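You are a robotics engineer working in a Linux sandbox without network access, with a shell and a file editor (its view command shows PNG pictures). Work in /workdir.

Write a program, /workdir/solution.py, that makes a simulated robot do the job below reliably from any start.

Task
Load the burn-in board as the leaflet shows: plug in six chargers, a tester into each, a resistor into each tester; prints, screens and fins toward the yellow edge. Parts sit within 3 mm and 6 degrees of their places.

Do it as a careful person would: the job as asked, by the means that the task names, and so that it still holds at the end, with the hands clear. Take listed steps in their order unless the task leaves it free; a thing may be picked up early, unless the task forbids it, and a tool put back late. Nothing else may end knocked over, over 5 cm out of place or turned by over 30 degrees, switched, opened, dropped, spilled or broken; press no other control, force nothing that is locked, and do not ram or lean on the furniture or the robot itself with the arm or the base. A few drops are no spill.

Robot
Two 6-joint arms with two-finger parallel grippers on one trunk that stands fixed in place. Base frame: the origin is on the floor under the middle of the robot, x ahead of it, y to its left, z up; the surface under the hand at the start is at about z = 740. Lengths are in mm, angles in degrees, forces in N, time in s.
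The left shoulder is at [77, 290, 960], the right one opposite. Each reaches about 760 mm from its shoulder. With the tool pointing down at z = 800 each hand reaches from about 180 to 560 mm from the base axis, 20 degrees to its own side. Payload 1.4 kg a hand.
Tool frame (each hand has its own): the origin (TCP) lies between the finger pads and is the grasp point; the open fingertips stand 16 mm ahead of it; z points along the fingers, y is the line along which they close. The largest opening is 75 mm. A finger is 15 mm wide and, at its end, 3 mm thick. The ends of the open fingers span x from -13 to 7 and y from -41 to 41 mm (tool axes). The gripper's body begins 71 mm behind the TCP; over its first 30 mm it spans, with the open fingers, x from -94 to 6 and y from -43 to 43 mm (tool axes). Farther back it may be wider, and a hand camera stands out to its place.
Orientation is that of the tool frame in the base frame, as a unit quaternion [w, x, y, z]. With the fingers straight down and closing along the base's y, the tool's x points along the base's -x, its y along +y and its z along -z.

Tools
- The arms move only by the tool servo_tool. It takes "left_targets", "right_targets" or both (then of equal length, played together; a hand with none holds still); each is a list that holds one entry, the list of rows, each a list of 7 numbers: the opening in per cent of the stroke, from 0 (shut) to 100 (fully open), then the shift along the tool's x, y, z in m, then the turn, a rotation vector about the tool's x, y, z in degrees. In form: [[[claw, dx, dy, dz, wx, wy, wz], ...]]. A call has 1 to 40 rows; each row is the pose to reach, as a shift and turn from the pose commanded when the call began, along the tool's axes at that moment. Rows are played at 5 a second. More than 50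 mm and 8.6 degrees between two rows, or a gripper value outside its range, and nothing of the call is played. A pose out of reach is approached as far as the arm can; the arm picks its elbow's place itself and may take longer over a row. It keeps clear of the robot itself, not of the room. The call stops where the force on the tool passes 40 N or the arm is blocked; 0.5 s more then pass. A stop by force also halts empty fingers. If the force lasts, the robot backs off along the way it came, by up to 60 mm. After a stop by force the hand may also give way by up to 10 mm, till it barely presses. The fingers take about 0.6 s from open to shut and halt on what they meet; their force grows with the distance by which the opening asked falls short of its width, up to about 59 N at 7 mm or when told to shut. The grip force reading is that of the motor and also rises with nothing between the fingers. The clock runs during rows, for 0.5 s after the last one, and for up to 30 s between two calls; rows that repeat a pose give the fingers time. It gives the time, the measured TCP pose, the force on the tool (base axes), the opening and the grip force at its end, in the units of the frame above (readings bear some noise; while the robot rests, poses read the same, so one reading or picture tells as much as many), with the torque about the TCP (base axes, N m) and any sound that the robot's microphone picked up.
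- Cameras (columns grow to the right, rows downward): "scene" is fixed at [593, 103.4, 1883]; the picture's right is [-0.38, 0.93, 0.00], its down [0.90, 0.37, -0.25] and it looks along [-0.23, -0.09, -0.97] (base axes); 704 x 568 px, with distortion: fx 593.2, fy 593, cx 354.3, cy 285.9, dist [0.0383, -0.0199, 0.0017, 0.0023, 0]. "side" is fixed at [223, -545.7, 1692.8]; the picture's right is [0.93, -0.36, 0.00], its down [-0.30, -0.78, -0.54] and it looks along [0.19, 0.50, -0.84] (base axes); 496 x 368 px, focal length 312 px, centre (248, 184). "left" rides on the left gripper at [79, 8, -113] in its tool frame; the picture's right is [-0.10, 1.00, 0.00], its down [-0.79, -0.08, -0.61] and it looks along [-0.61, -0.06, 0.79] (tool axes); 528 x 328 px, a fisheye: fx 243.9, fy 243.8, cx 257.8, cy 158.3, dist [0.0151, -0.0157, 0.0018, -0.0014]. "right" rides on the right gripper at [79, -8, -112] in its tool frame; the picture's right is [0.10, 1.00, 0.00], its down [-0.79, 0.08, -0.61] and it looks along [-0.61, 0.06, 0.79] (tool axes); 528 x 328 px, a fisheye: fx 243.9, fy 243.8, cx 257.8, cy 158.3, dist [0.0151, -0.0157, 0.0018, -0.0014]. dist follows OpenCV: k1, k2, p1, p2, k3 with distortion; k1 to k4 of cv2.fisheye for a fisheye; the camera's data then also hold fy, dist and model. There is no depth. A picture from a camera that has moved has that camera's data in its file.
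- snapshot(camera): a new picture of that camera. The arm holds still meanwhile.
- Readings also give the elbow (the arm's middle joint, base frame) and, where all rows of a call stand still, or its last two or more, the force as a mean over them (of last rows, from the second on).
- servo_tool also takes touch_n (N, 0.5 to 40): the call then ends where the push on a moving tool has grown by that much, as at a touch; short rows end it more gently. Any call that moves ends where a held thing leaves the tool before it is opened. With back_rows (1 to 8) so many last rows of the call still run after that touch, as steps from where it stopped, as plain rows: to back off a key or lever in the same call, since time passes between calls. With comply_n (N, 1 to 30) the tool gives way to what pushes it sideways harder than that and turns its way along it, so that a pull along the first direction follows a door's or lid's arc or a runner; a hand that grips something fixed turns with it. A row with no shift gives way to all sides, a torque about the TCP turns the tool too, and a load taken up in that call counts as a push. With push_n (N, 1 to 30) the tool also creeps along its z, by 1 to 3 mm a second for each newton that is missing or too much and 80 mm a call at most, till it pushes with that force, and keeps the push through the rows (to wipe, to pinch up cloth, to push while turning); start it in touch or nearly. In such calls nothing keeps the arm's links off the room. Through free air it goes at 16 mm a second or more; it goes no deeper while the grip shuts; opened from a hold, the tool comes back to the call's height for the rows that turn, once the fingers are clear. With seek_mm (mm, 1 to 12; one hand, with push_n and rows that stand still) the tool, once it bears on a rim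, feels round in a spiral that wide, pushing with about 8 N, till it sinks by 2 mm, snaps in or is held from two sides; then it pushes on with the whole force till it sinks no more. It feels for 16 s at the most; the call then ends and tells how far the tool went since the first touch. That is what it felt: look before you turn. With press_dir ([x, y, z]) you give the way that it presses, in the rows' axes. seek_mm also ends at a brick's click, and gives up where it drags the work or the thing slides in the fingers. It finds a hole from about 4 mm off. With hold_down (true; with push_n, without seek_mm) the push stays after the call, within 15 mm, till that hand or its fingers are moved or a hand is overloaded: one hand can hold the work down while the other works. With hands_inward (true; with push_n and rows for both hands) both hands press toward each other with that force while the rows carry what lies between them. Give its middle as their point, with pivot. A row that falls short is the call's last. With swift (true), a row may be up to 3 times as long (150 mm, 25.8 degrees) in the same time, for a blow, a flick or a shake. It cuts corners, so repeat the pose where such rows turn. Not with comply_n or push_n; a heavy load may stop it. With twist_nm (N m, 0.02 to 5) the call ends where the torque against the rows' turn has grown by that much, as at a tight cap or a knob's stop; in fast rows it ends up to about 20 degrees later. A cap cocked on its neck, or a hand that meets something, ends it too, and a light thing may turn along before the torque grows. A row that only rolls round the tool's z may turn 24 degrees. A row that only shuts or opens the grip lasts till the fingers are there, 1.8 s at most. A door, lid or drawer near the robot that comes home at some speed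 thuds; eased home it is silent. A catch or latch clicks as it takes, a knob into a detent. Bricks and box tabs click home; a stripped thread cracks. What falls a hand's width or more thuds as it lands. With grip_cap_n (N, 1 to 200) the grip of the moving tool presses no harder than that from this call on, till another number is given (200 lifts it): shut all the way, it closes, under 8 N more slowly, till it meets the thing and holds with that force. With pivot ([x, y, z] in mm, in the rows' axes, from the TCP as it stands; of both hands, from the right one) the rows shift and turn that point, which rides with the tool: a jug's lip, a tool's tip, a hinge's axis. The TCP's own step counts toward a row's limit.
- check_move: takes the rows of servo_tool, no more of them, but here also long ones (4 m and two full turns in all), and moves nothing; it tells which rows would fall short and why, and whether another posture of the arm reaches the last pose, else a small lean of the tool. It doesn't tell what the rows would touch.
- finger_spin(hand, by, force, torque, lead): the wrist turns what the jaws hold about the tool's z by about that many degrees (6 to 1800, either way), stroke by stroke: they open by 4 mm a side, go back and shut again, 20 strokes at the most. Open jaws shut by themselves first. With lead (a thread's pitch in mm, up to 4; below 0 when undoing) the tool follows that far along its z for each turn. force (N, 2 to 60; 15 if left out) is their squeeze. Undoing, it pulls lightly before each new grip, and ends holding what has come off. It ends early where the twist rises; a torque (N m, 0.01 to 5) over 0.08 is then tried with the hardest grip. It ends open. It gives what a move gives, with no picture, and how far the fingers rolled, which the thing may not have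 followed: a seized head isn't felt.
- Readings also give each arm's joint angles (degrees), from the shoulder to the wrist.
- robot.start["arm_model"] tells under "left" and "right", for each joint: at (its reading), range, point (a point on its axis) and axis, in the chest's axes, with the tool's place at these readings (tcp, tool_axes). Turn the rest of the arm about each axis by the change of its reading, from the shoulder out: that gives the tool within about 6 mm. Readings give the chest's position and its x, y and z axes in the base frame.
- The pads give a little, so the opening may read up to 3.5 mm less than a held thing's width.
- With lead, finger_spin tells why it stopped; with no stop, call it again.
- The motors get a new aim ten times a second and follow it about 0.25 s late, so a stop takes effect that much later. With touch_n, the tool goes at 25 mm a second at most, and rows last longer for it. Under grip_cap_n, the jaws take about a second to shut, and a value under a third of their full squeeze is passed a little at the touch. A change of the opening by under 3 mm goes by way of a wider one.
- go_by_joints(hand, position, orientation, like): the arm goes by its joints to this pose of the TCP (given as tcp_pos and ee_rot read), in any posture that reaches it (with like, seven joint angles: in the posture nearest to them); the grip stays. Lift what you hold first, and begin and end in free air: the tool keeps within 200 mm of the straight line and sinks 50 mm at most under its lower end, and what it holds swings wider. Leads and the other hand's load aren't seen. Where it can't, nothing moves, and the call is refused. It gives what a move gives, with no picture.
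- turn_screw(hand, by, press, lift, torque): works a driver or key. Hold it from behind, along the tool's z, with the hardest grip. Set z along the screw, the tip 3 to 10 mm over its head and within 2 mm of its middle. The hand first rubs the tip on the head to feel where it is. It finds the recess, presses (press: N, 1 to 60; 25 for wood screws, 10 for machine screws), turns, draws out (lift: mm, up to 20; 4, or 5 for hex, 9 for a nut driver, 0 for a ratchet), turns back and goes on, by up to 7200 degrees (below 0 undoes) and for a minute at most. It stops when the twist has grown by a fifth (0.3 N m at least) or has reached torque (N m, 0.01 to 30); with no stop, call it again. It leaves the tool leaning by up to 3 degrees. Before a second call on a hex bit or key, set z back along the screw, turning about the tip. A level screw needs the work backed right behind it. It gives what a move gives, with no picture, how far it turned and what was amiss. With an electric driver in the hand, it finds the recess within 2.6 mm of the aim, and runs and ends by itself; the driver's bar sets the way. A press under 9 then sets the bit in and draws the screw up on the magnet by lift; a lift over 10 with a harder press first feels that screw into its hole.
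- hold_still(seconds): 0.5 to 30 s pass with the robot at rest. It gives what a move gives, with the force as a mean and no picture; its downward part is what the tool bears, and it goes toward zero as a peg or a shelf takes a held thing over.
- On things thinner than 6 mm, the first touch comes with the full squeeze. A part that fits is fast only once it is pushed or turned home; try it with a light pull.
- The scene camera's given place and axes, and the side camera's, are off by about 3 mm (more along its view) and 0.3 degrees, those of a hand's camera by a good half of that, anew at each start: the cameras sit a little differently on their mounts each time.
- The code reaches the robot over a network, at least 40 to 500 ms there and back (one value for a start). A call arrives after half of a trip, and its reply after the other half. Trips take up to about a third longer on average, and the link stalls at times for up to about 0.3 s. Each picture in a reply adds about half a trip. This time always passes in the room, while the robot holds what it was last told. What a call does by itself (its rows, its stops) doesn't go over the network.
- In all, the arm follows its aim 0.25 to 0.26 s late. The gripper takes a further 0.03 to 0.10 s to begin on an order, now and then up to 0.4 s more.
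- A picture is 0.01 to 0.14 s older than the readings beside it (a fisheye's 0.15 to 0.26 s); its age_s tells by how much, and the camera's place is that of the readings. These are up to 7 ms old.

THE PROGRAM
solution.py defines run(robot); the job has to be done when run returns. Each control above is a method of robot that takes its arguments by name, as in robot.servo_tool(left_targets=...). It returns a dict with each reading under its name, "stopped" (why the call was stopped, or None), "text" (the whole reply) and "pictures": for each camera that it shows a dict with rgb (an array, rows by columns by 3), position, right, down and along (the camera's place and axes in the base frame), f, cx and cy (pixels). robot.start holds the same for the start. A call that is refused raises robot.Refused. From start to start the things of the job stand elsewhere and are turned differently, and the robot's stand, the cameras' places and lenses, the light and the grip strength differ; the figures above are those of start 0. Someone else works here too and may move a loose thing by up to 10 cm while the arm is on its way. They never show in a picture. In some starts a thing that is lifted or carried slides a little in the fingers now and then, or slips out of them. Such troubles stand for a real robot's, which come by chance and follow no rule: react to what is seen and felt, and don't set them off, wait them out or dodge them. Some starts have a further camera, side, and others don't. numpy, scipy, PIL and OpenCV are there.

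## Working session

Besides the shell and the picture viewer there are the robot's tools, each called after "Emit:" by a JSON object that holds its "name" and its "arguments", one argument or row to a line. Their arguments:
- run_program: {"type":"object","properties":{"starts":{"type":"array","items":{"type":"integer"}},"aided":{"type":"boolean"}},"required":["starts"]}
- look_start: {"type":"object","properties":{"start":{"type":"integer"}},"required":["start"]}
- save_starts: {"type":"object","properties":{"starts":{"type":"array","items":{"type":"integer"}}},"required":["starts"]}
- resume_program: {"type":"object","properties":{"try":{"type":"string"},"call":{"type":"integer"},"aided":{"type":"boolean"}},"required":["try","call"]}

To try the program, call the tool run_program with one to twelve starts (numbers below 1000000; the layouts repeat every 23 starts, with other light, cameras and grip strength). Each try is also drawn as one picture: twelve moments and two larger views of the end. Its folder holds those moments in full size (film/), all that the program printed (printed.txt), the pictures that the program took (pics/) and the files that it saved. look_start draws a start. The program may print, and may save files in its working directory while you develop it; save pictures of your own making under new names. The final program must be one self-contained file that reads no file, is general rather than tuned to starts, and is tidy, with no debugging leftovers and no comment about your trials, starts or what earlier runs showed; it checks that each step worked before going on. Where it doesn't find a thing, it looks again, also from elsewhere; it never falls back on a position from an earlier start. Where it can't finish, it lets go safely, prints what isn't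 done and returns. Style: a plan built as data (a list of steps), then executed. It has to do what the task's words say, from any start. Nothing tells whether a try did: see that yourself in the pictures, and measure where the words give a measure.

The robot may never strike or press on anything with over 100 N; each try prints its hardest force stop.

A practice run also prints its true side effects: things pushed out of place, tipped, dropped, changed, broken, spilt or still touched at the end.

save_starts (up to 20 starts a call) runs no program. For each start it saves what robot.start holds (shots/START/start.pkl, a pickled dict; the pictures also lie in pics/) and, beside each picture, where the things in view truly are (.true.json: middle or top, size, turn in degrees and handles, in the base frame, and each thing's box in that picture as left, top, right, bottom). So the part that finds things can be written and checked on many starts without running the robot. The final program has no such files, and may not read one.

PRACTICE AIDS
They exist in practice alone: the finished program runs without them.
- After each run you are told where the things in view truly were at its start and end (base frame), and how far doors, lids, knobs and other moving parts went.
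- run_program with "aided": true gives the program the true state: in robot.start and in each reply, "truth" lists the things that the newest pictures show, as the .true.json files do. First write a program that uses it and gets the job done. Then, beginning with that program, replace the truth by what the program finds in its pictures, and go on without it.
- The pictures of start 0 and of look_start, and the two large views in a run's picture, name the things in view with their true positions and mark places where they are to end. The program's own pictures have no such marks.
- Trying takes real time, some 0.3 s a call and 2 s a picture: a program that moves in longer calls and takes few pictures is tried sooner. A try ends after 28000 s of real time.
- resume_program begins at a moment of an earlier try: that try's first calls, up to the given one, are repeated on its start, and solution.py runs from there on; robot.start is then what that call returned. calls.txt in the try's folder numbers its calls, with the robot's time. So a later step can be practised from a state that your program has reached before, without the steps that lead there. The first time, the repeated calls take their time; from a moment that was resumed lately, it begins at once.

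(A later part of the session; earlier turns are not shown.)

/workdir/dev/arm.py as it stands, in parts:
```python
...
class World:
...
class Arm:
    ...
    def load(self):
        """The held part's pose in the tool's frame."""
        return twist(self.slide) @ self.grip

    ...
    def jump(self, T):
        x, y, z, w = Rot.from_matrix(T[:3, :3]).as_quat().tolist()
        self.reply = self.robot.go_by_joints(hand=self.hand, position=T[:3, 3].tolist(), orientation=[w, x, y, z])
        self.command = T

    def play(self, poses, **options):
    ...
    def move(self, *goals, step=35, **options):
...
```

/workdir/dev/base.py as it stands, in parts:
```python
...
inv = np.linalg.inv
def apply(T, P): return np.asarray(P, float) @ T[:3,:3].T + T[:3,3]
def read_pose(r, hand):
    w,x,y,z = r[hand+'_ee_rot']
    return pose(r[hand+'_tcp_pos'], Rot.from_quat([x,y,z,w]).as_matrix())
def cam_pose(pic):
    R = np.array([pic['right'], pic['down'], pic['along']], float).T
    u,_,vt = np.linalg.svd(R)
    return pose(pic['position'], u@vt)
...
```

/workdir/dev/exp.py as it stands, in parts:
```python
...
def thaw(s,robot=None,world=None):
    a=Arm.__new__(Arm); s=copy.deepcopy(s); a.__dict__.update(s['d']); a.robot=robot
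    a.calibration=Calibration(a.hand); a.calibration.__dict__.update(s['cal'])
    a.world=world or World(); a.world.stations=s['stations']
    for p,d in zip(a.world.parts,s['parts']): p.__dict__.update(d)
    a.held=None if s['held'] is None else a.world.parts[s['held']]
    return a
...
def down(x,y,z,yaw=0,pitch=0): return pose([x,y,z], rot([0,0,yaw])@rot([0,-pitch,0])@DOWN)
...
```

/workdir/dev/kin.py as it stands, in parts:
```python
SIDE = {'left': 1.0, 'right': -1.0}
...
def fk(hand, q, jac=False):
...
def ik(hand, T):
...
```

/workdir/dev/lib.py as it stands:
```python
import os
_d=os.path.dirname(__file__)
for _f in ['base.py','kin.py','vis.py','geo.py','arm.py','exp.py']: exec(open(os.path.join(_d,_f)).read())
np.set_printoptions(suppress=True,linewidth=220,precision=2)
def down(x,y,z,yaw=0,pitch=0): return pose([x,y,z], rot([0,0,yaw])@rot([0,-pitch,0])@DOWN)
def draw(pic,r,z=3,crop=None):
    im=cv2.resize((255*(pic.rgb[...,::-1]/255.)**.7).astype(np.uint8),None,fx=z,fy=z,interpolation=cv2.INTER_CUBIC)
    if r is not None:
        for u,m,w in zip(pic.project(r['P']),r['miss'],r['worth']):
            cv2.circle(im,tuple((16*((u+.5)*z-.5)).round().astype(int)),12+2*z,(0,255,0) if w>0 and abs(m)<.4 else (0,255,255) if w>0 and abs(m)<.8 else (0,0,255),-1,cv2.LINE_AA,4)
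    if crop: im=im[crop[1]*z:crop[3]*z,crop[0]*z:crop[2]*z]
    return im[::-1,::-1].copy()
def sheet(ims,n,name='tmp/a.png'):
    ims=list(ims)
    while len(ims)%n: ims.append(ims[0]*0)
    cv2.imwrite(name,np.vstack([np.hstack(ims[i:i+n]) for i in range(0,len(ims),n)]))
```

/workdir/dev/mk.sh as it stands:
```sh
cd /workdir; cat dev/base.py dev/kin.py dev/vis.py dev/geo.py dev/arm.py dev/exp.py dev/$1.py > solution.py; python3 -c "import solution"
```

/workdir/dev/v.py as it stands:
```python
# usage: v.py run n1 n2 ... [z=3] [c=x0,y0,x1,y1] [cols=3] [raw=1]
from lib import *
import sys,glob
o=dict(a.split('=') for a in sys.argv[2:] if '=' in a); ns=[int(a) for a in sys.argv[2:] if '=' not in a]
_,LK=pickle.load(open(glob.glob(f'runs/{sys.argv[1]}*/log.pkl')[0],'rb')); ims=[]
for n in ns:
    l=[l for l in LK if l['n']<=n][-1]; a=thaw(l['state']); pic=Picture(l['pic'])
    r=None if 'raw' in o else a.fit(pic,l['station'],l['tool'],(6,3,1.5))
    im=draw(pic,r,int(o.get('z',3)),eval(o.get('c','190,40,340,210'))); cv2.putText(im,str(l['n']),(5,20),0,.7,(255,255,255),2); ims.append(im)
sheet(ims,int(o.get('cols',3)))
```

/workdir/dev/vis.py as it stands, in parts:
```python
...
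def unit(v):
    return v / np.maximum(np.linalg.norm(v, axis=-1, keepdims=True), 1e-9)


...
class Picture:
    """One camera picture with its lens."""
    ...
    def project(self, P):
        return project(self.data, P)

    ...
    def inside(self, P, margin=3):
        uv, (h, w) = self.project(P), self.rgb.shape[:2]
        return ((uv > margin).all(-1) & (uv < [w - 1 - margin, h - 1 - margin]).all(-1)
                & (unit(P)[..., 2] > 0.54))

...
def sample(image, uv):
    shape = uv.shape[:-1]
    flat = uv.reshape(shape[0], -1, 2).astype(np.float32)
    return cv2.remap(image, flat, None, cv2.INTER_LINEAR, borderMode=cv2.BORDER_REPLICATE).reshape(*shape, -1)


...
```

```bash
cd /workdir && head -16 runs/009*/printed.txt; cat > dev/f6.py <<'E'
from lib import *
import glob
A=[];B=[]
for run in ('007','008','009'):
    LOG,LK=pickle.load(open(glob.glob(f'runs/{run}*/log.pkl')[0],'rb'))
    for l in LK:
        if run=='009' and l['n']>14: break
        a=thaw(l['state']); q=a.q; J=fk('left',q,True)[1]
        A.append(ik('left',a.command)-q); B.append(-J.T@np.r_[a.force/1000,a.reply['left_wrist_torque']])
A=np.array(A);B=np.array(B)
for j in range(6):
    c=np.polyfit(A[:,j],B[:,j],1); print(j+1,c,'Nm/rad',np.degrees(c[0]),np.std(B[:,j]-np.polyval(c,A[:,j])))
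print(np.c_[A,B][-12:])
print(LOG[10][3].keys())
E
python3 dev/f6.py; python3 dev/v.py 009 10 12 28 c=190,50,340,230
```

```text
#2 18 [-0.1  0.1 15.  -0.1  0.2 -0.2] F [-9.   5.4  0.3] lag [-0.1  1.6 -0.5 -0.9 -0.4 -0.1] w 45.4 
[]
#4 0 [-0.1 -0.  12.6 -0.1  0.1 -0.2] F [-1.4  0.7  8.9] lag [-0.1  2.7  2.1 -3.2  1.1 -0.4] w 45.4 
[]
#6 -12 [-0.2 -0.2  6.3 -0.1 -0.  -0.2] F [-0.3  0.1 12.5] lag [-0.1  3.4  2.5 -4.3  1.  -0.4] w 45.4 
[]
#8 10 [-0.2 -0.3  6.  -0.1 -0.1 -0.2] F [-1.   1.  11.7] lag [-0.   4.1  2.1  3.5 -0.5  0. ] w 45.4 
[] [-0.01, 0.24, -0.01] tau [ 0.28 -6.13 -3.51 -0.82  0.24 -0.01]
#10 15 [-0.1 -0.3  5.2 -0.1 -0.3 -0.2] F [-1.4  0.6 15.5] lag [ 0.   5.7  3.6  5.  -0.8  0.2] w 45.4 
[] [0.09, 0.33, -0.09] tau [-0.11 -8.08 -4.65 -1.08  0.23  0.09]
#12 20 [-0.5 -0.2  0.5 -0.1 -0.1 -0.2] F [-0.7  0.5 19.4] lag [ 0.   7.5  4.3  7.4 -1.1  0.2] w 45.4 
['heard: snap'] [0.09, 0.42, -0.12] tau [ -0.03 -10.24  -6.11  -1.57   0.28   0.08]
  #14 look l board w 0 share 0.13 [ 1.7 -0.9 -5.6 -2.   2.2 -0.9] [-0.2  0.  -0.1 -0.2  0.   0.1] 92 133
#14 25 [-0.5 -0.1  0.6 -0.1 -0.1 -0.2] F [-4.6  2.4 25.3] lag [ 0.1  9.7  5.2  8.7 -1.5  0.2] w 45.4 
[] [0.04, 0.43, 0.0] tau [  0.15 -12.88  -6.79  -1.29   0.48   0.04]
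  #16 look l board w 0 share 0.11 [-1.3 -3.2  3.2  0.8 -2.8  1. ] [ 0.1  0.  -0.3 -0.1  0.8  0.1] 106 157
1 [ 0.43 -0.03] Nm/rad 24.3866310005127 0.41717830255678495
2 [1.2  0.21] Nm/rad 69.02612009012559 1.6731474630828596
3 [1.52 0.09] Nm/rad 87.18607044857575 0.9983876022782765
4 [-0.06  0.04] Nm/rad -3.365314188650689 1.3142070627846494
5 [ 0.12 -0.07] Nm/rad 6.633803964492888 0.1631606036322177
6 [ 0.08 -0.04] Nm/rad 4.646235557651816 0.1422572619657922
[[ 0.02 -0.5   0.75 -0.67  0.44 -0.31  0.68  2.1   3.65  2.48  0.3   0.23]
 [ 0.08  2.21  1.14 -1.34 -0.04 -0.33  0.1   2.85  0.84 -0.45 -0.05 -0.18]
 [ 0.07  2.72  1.51 -1.88 -0.15 -0.52  0.05  4.56  2.76  0.59 -0.13 -0.09]
 [ 0.05 -1.86 -2.27  2.02 -0.32 -0.1  -0.69 -2.56 -1.9  -0.67 -0.12 -0.12]
 [-0.12  1.57 -0.54 -0.95 -0.35 -0.09 -0.69 -1.21 -3.04 -2.34 -0.36 -0.36]
 [-0.13  2.73  2.1  -3.24  1.15 -0.42  0.04  4.34  2.26  0.24 -0.09 -0.11]
 [-0.05  3.36  2.53 -4.3   0.96 -0.38  0.17  6.39  3.77  0.81 -0.04 -0.12]
 [-0.01  4.06  2.07  3.53 -0.53  0.05 -0.28  6.12  3.49  0.82 -0.24  0.  ]
 [ 0.02  5.73  3.61  5.01 -0.78  0.17  0.11  8.07  4.63  1.07 -0.22 -0.09]
 [ 0.03  7.48  4.3   7.36 -1.08  0.24  0.03 10.21  6.05  1.55 -0.28 -0.08]
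 [ 0.1   9.74  5.24  8.67 -1.51  0.23 -0.15 12.77  6.67  1.24 -0.48 -0.04]
 [ 0.1   9.74  5.24  8.67 -1.51  0.23 -0.15 12.77  6.67  1.24 -0.48 -0.04]]
dict_keys(['stopped', 'text', 'time', 'left_tcp_pos', 'left_ee_rot', 'left_ft_force', 'left_mean force', 'left_wrist_torque', 'left_grip_width', 'left_grasp_force', 'left_joint angles', 'left_elbow', 'right_tcp_pos', 'right_ee_rot', 'right_ft_force', 'right_mean force', 'right_wrist_torque', 'right_grip_width', 'right_grasp_force', 'right_joint angles', 'right_elbow', "left joints allow a turn about the tool's z of", 'chest position', 'chest axes', 'heard'])
```

View /workdir/tmp/a.png

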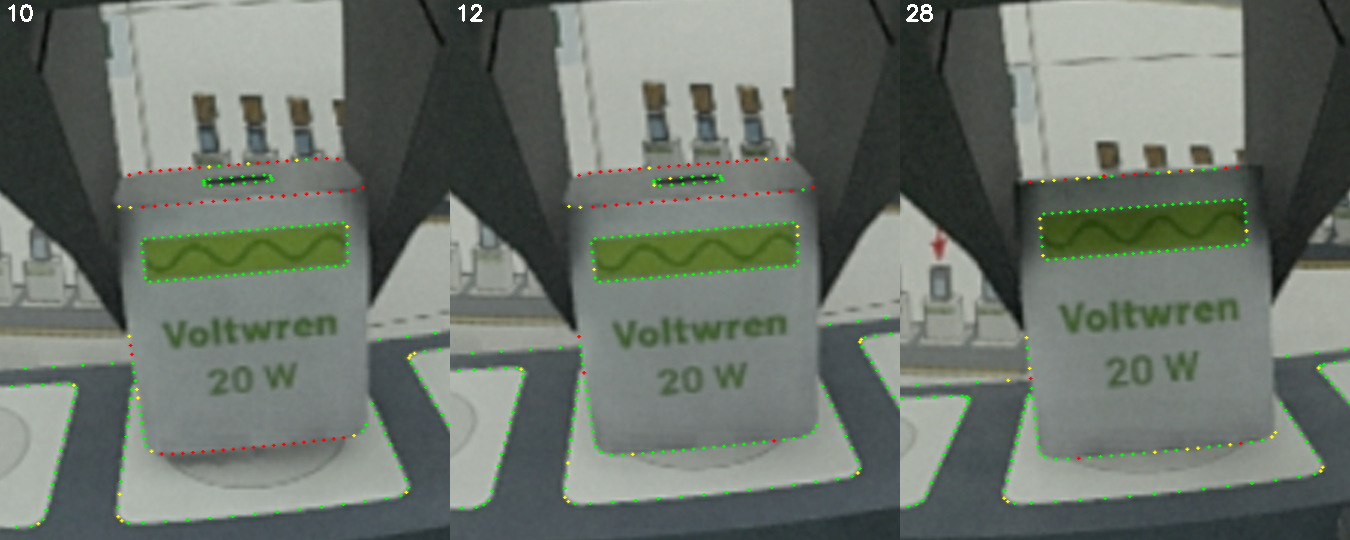

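```bash
cd /workdir && cat > dev/e7.py <<'E'
def main(robot):
    w=World(); L,R=Arm(robot,'left',w),Arm(robot,'right',w)
    for a in (L,R): a.jump(down(270,450*SIDE[a.hand],980,0,15))
    rng=np.random.default_rng(0); I=np.eye(6); out=[]
    for a in (L,R):
      a.move(down(560,200*SIDE[a.hand],920,0,35))
      for j,(lo,hi) in enumerate([(.3,1.1),(1.5,3.4),(.8,2.4),(1.2,3.4),(1.2,3.2)]):
        for t in range(36):
            q=a.q; amp=rng.uniform(lo,hi)*rng.choice([-1,1]); T,J=fk(a.hand,q,True)
            a.play([fk(a.hand,q+I[j]*amp),T,T])
            d=read_pose(a.reply,a.hand)[:3,3]-T[:3,3]; u=unit(J[:3,j])
            out.append((SIDE[a.hand],j,amp,d@u,np.linalg.norm(d-u*(d@u))))
      a.move(down(270,450*SIDE[a.hand],980,0,15))
    np.save('out.npy',out)
E
sh dev/mk.sh e7; cat > dev/plot.py <<'E'
import cv2,numpy as np
def plot(sets,xr,yr,title='',size=(280,280),grid=(1,1)):
    im=np.full((size[1],size[0],3),255,np.uint8)
    f=lambda x,y:(int((x-xr[0])/(xr[1]-xr[0])*size[0]),int((yr[1]-y)/(yr[1]-yr[0])*size[1]))
    for x in np.arange(np.ceil(xr[0]/grid[0]),xr[1]/grid[0])*grid[0]: cv2.line(im,f(x,yr[0]),f(x,yr[1]),(120,)*3 if x==0 else (225,)*3)
    for y in np.arange(np.ceil(yr[0]/grid[1]),yr[1]/grid[1])*grid[1]: cv2.line(im,f(xr[0],y),f(xr[1],y),(120,)*3 if y==0 else (225,)*3)
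    for (X,Y),c in zip(sets,[(0,0,220),(200,0,0),(0,150,0),(0,140,230),(150,0,150),(0,0,0)]):
        for x,y in zip(X,Y): cv2.circle(im,f(x,y),2,c,-1)
    cv2.putText(im,title,(4,14),0,.45,(0,0,0)); cv2.rectangle(im,(0,0),(size[0]-1,size[1]-1),(0,0,0)); return im
E
```

```text
(no output)
```

Emit:
{"name": "run_program", "arguments": {
  "starts": [0,1]
}}

```text
start 0: the program ran to its end; ended at 518 s after 366 calls; force stops 0; side effects: none; picture: runs/010_start0/film.png
truly, at the start (base frame, mm): new charger middle [476.0, 425.0, 780.0], turned -105.0 degrees; usb tester middle [507.0, 49.0, 771.0], turned -92.0 degrees; load resistor middle [415.0, -290.0, 771.0], turned -78.0 degrees; new charger middle [458.0, 359.0, 780.0], turned -105.0 degrees; usb tester middle [505.0, -1.0, 771.0], turned -92.0 degrees; load resistor middle [427.0, -343.0, 771.0], turned -78.0 degrees; new charger middle [441.0, 293.0, 780.0], turned -105.0 degrees; usb tester middle [504.0, -51.0, 771.0], turned -92.0 degrees; load resistor middle [439.0, -397.0, 771.0], turned -78.0 degrees; new charger middle [536.0, 409.0, 780.0], turned -105.0 degrees; usb tester middle [502.0, -101.0, 771.0], turned -92.0 degrees; load resistor middle [471.0, -277.0, 771.0], turned -78.0 degrees; new charger middle [518.0, 343.0, 780.0], turned -105.0 degrees; usb tester middle [500.0, -151.0, 771.0], turned -92.0 degrees; load resistor middle [483.0, -331.0, 771.0], turned -78.0 degrees; new charger middle [501.0, 277.0, 780.0], turned -105.0 degrees
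truly, at the end (base frame, mm): new charger middle [476.0, 425.0, 780.0], turned -105.0 degrees; usb tester middle [507.0, 49.0, 771.0], turned -92.0 degrees; load resistor middle [415.0, -290.0, 771.0], turned -78.0 degrees; new charger middle [458.0, 359.0, 780.0], turned -105.0 degrees; usb tester middle [505.0, -1.0, 771.0], turned -92.0 degrees; load resistor middle [427.0, -343.0, 771.0], turned -78.0 degrees; new charger middle [441.0, 293.0, 780.0], turned -105.0 degrees; usb tester middle [504.0, -51.0, 771.0], turned -92.0 degrees; load resistor middle [439.0, -397.0, 771.0], turned -78.0 degrees; new charger middle [536.0, 409.0, 780.0], turned -105.0 degrees; usb tester middle [502.0, -101.0, 771.0], turned -92.0 degrees; load resistor middle [471.0, -277.0, 771.0], turned -78.0 degrees; new charger middle [518.0, 343.0, 780.0], turned -105.0 degrees; usb tester middle [500.0, -151.0, 771.0], turned -92.0 degrees; load resistor middle [483.0, -331.0, 771.0], turned -78.0 degrees; new charger middle [501.0, 277.0, 780.0], turned -105.0 degrees

start 1: the program ran to its end; ended at 465 s after 366 calls; force stops 0; side effects: none; picture: runs/010_start1/film.png
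truly, at the start (base frame, mm): new charger middle [365.0, 359.0, 780.0], turned -51.0 degrees; usb tester middle [483.0, 20.0, 771.0], turned -98.0 degrees; load resistor middle [467.0, -324.0, 771.0], turned -119.0 degrees; new charger middle [408.0, 306.0, 780.0], turned -51.0 degrees; usb tester middle [476.0, -29.0, 771.0], turned -98.0 degrees; load resistor middle [440.0, -372.0, 771.0], turned -119.0 degrees; new charger middle [450.0, 253.0, 780.0], turned -51.0 degrees; usb tester middle [469.0, -79.0, 771.0], turned -98.0 degrees; load resistor middle [413.0, -420.0, 771.0], turned -119.0 degrees; new charger middle [413.0, 398.0, 780.0], turned -51.0 degrees; usb tester middle [462.0, -128.0, 771.0], turned -98.0 degrees; load resistor middle [518.0, -353.0, 771.0], turned -119.0 degrees; new charger middle [456.0, 345.0, 780.0], turned -51.0 degrees; usb tester middle [455.0, -178.0, 771.0], turned -98.0 degrees; load resistor middle [491.0, -401.0, 771.0], turned -119.0 degrees; new charger middle [498.0, 292.0, 780.0], turned -51.0 degrees
truly, at the end (base frame, mm): new charger middle [365.0, 359.0, 780.0], turned -51.0 degrees; usb tester middle [483.0, 20.0, 771.0], turned -98.0 degrees; load resistor middle [467.0, -324.0, 771.0], turned -119.0 degrees; new charger middle [408.0, 306.0, 780.0], turned -51.0 degrees; usb tester middle [476.0, -29.0, 771.0], turned -98.0 degrees; load resistor middle [440.0, -372.0, 771.0], turned -119.0 degrees; new charger middle [450.0, 253.0, 780.0], turned -51.0 degrees; usb tester middle [469.0, -79.0, 771.0], turned -98.0 degrees; load resistor middle [413.0, -420.0, 771.0], turned -119.0 degrees; new charger middle [413.0, 398.0, 780.0], turned -51.0 degrees; usb tester middle [462.0, -128.0, 771.0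], turned -98.0 degrees; load resistor middle [518.0, -353.0, 771.0], turned -119.0 degrees; new charger middle [456.0, 345.0, 780.0], turned -51.0 degrees; usb tester middle [455.0, -178.0, 771.0], turned -98.0 degrees; load resistor middle [491.0, -401.0, 771.0], turned -119.0 degrees; new charger middle [498.0, 292.0, 780.0], turned -51.0 degrees
```

```bash
cd /workdir; ls -l --time-style=full-iso runs/01*/out.npy solution.py; cat > dev/f7.py <<'E'
from lib import *
from plot import plot
import glob
ims=[]
for f in sorted(glob.glob('runs/01[01]*/out.npy')):
    o=np.load(f)
    for j in range(5): ims.append(plot([o[(o[:,0]==s)&(o[:,1]==j)][:,2:4].T for s in (1,-1)],(-3.5,3.5),(-8,8),f'j{j+1}',(280,400)))
    print(np.percentile(o[:,4],[50,90,99]))
sheet(ims,5)
E
python3 dev/f7.py
```

```text
-rw-r--r-- 1 agent agent 14528 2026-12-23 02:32:25.464951832 +0000 runs/010_start0/out.npy
-rw-r--r-- 1 agent agent 14528 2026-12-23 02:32:07.217877027 +0000 runs/010_start1/out.npy
-rw-r--r-- 1 agent agent 37204 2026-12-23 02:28:53.246503161 +0000 solution.py
[0.13 0.41 0.67]
[0.14 0.37 0.74]
```

View /workdir/tmp/a.png

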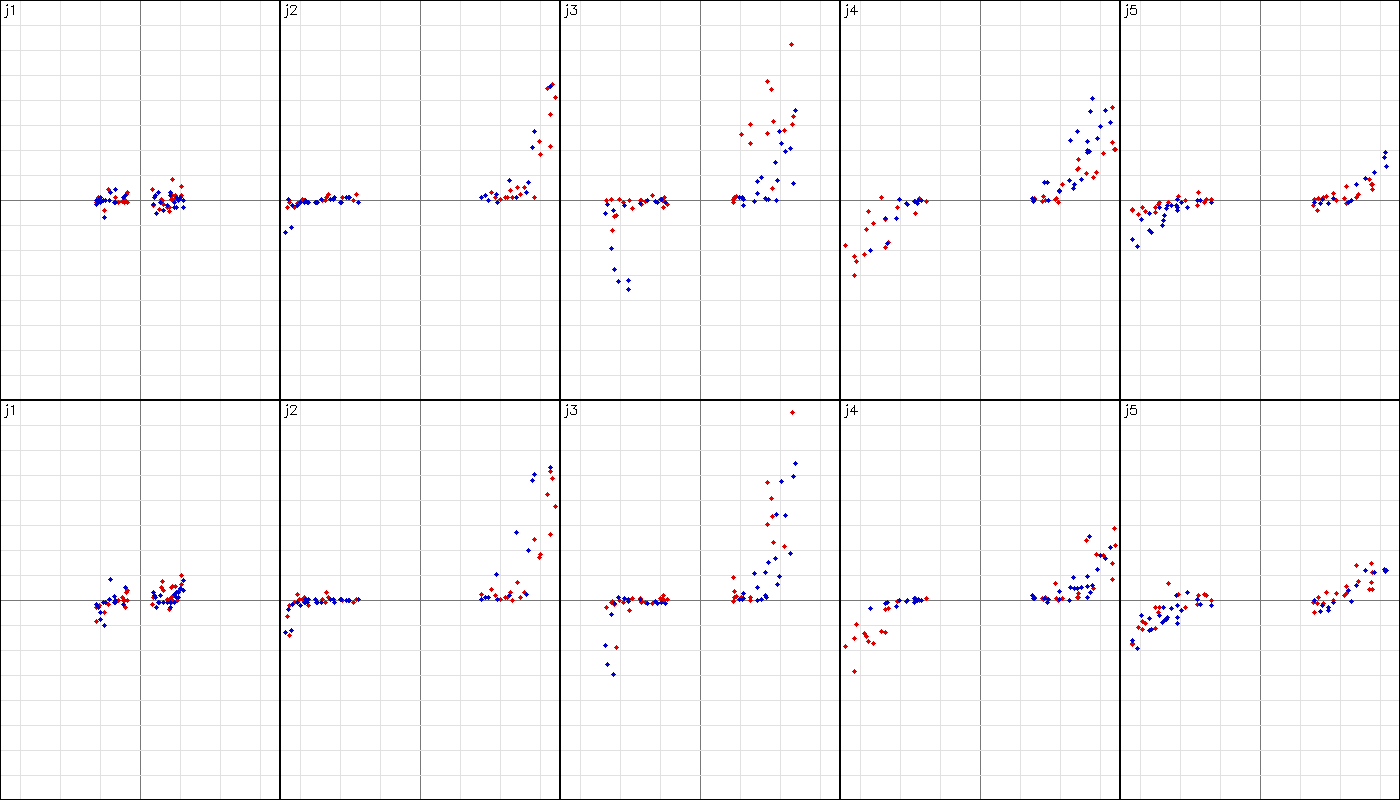

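```bash
cd /workdir && ls runs/008_start0/film; cat > dev/f8.py <<'E'
from lib import *
ims=[]
for s in range(33):
    r=pickle.load(open(f'shots/{s}/start.pkl','rb'))
    for c in ('scene',):
      pic=Picture(r['pictures'][c])
      for h in SIDE:
        T=inv(pic.pose)@read_pose(r,h); C=inv(pic.pose)@cam_pose(r['pictures'][h]); m=apply(T,[20,0,-90])
        if not pic.inside(m[None],70)[0]: continue
        v=unit(inv(T)[:3,3]); u0,v0=pic.project(m); g=np.stack(np.meshgrid(u0+np.arange(-85,85,.5),v0+np.arange(-85,85,.5)),-1)[:340,:340]
        im=np.clip(255*(sample(pic.rgb,g)[...,::-1]/200)**.7,0,255).astype(np.uint8).copy()
        f=lambda P: tuple(((pic.project(P)-g[0,0])*2).astype(int))
        for P in (T[:3,3],C[:3,3]): cv2.circle(im,f(P),3,(0,0,255),-1)
        for k in range(3): cv2.line(im,f(C[:3,3]),f(apply(C,np.eye(3)[k]*20)),[(0,0,255),(0,255,0),(255,0,0)][k])
        ims.append((-abs(v[1]),s,im))
ims.sort(key=lambda x:x[0]); sheet([i[2] for i in ims[:8]],4)
E
python3 dev/f8.py
```

```text
00_0s.png
01_23s.png
02_36s.png
03_56s.png
04_66s.png
05_82s.png
06_95s.png
07_113s.png
08_126s.png
09_151s.png
10_168s.png
11_189s.png
```

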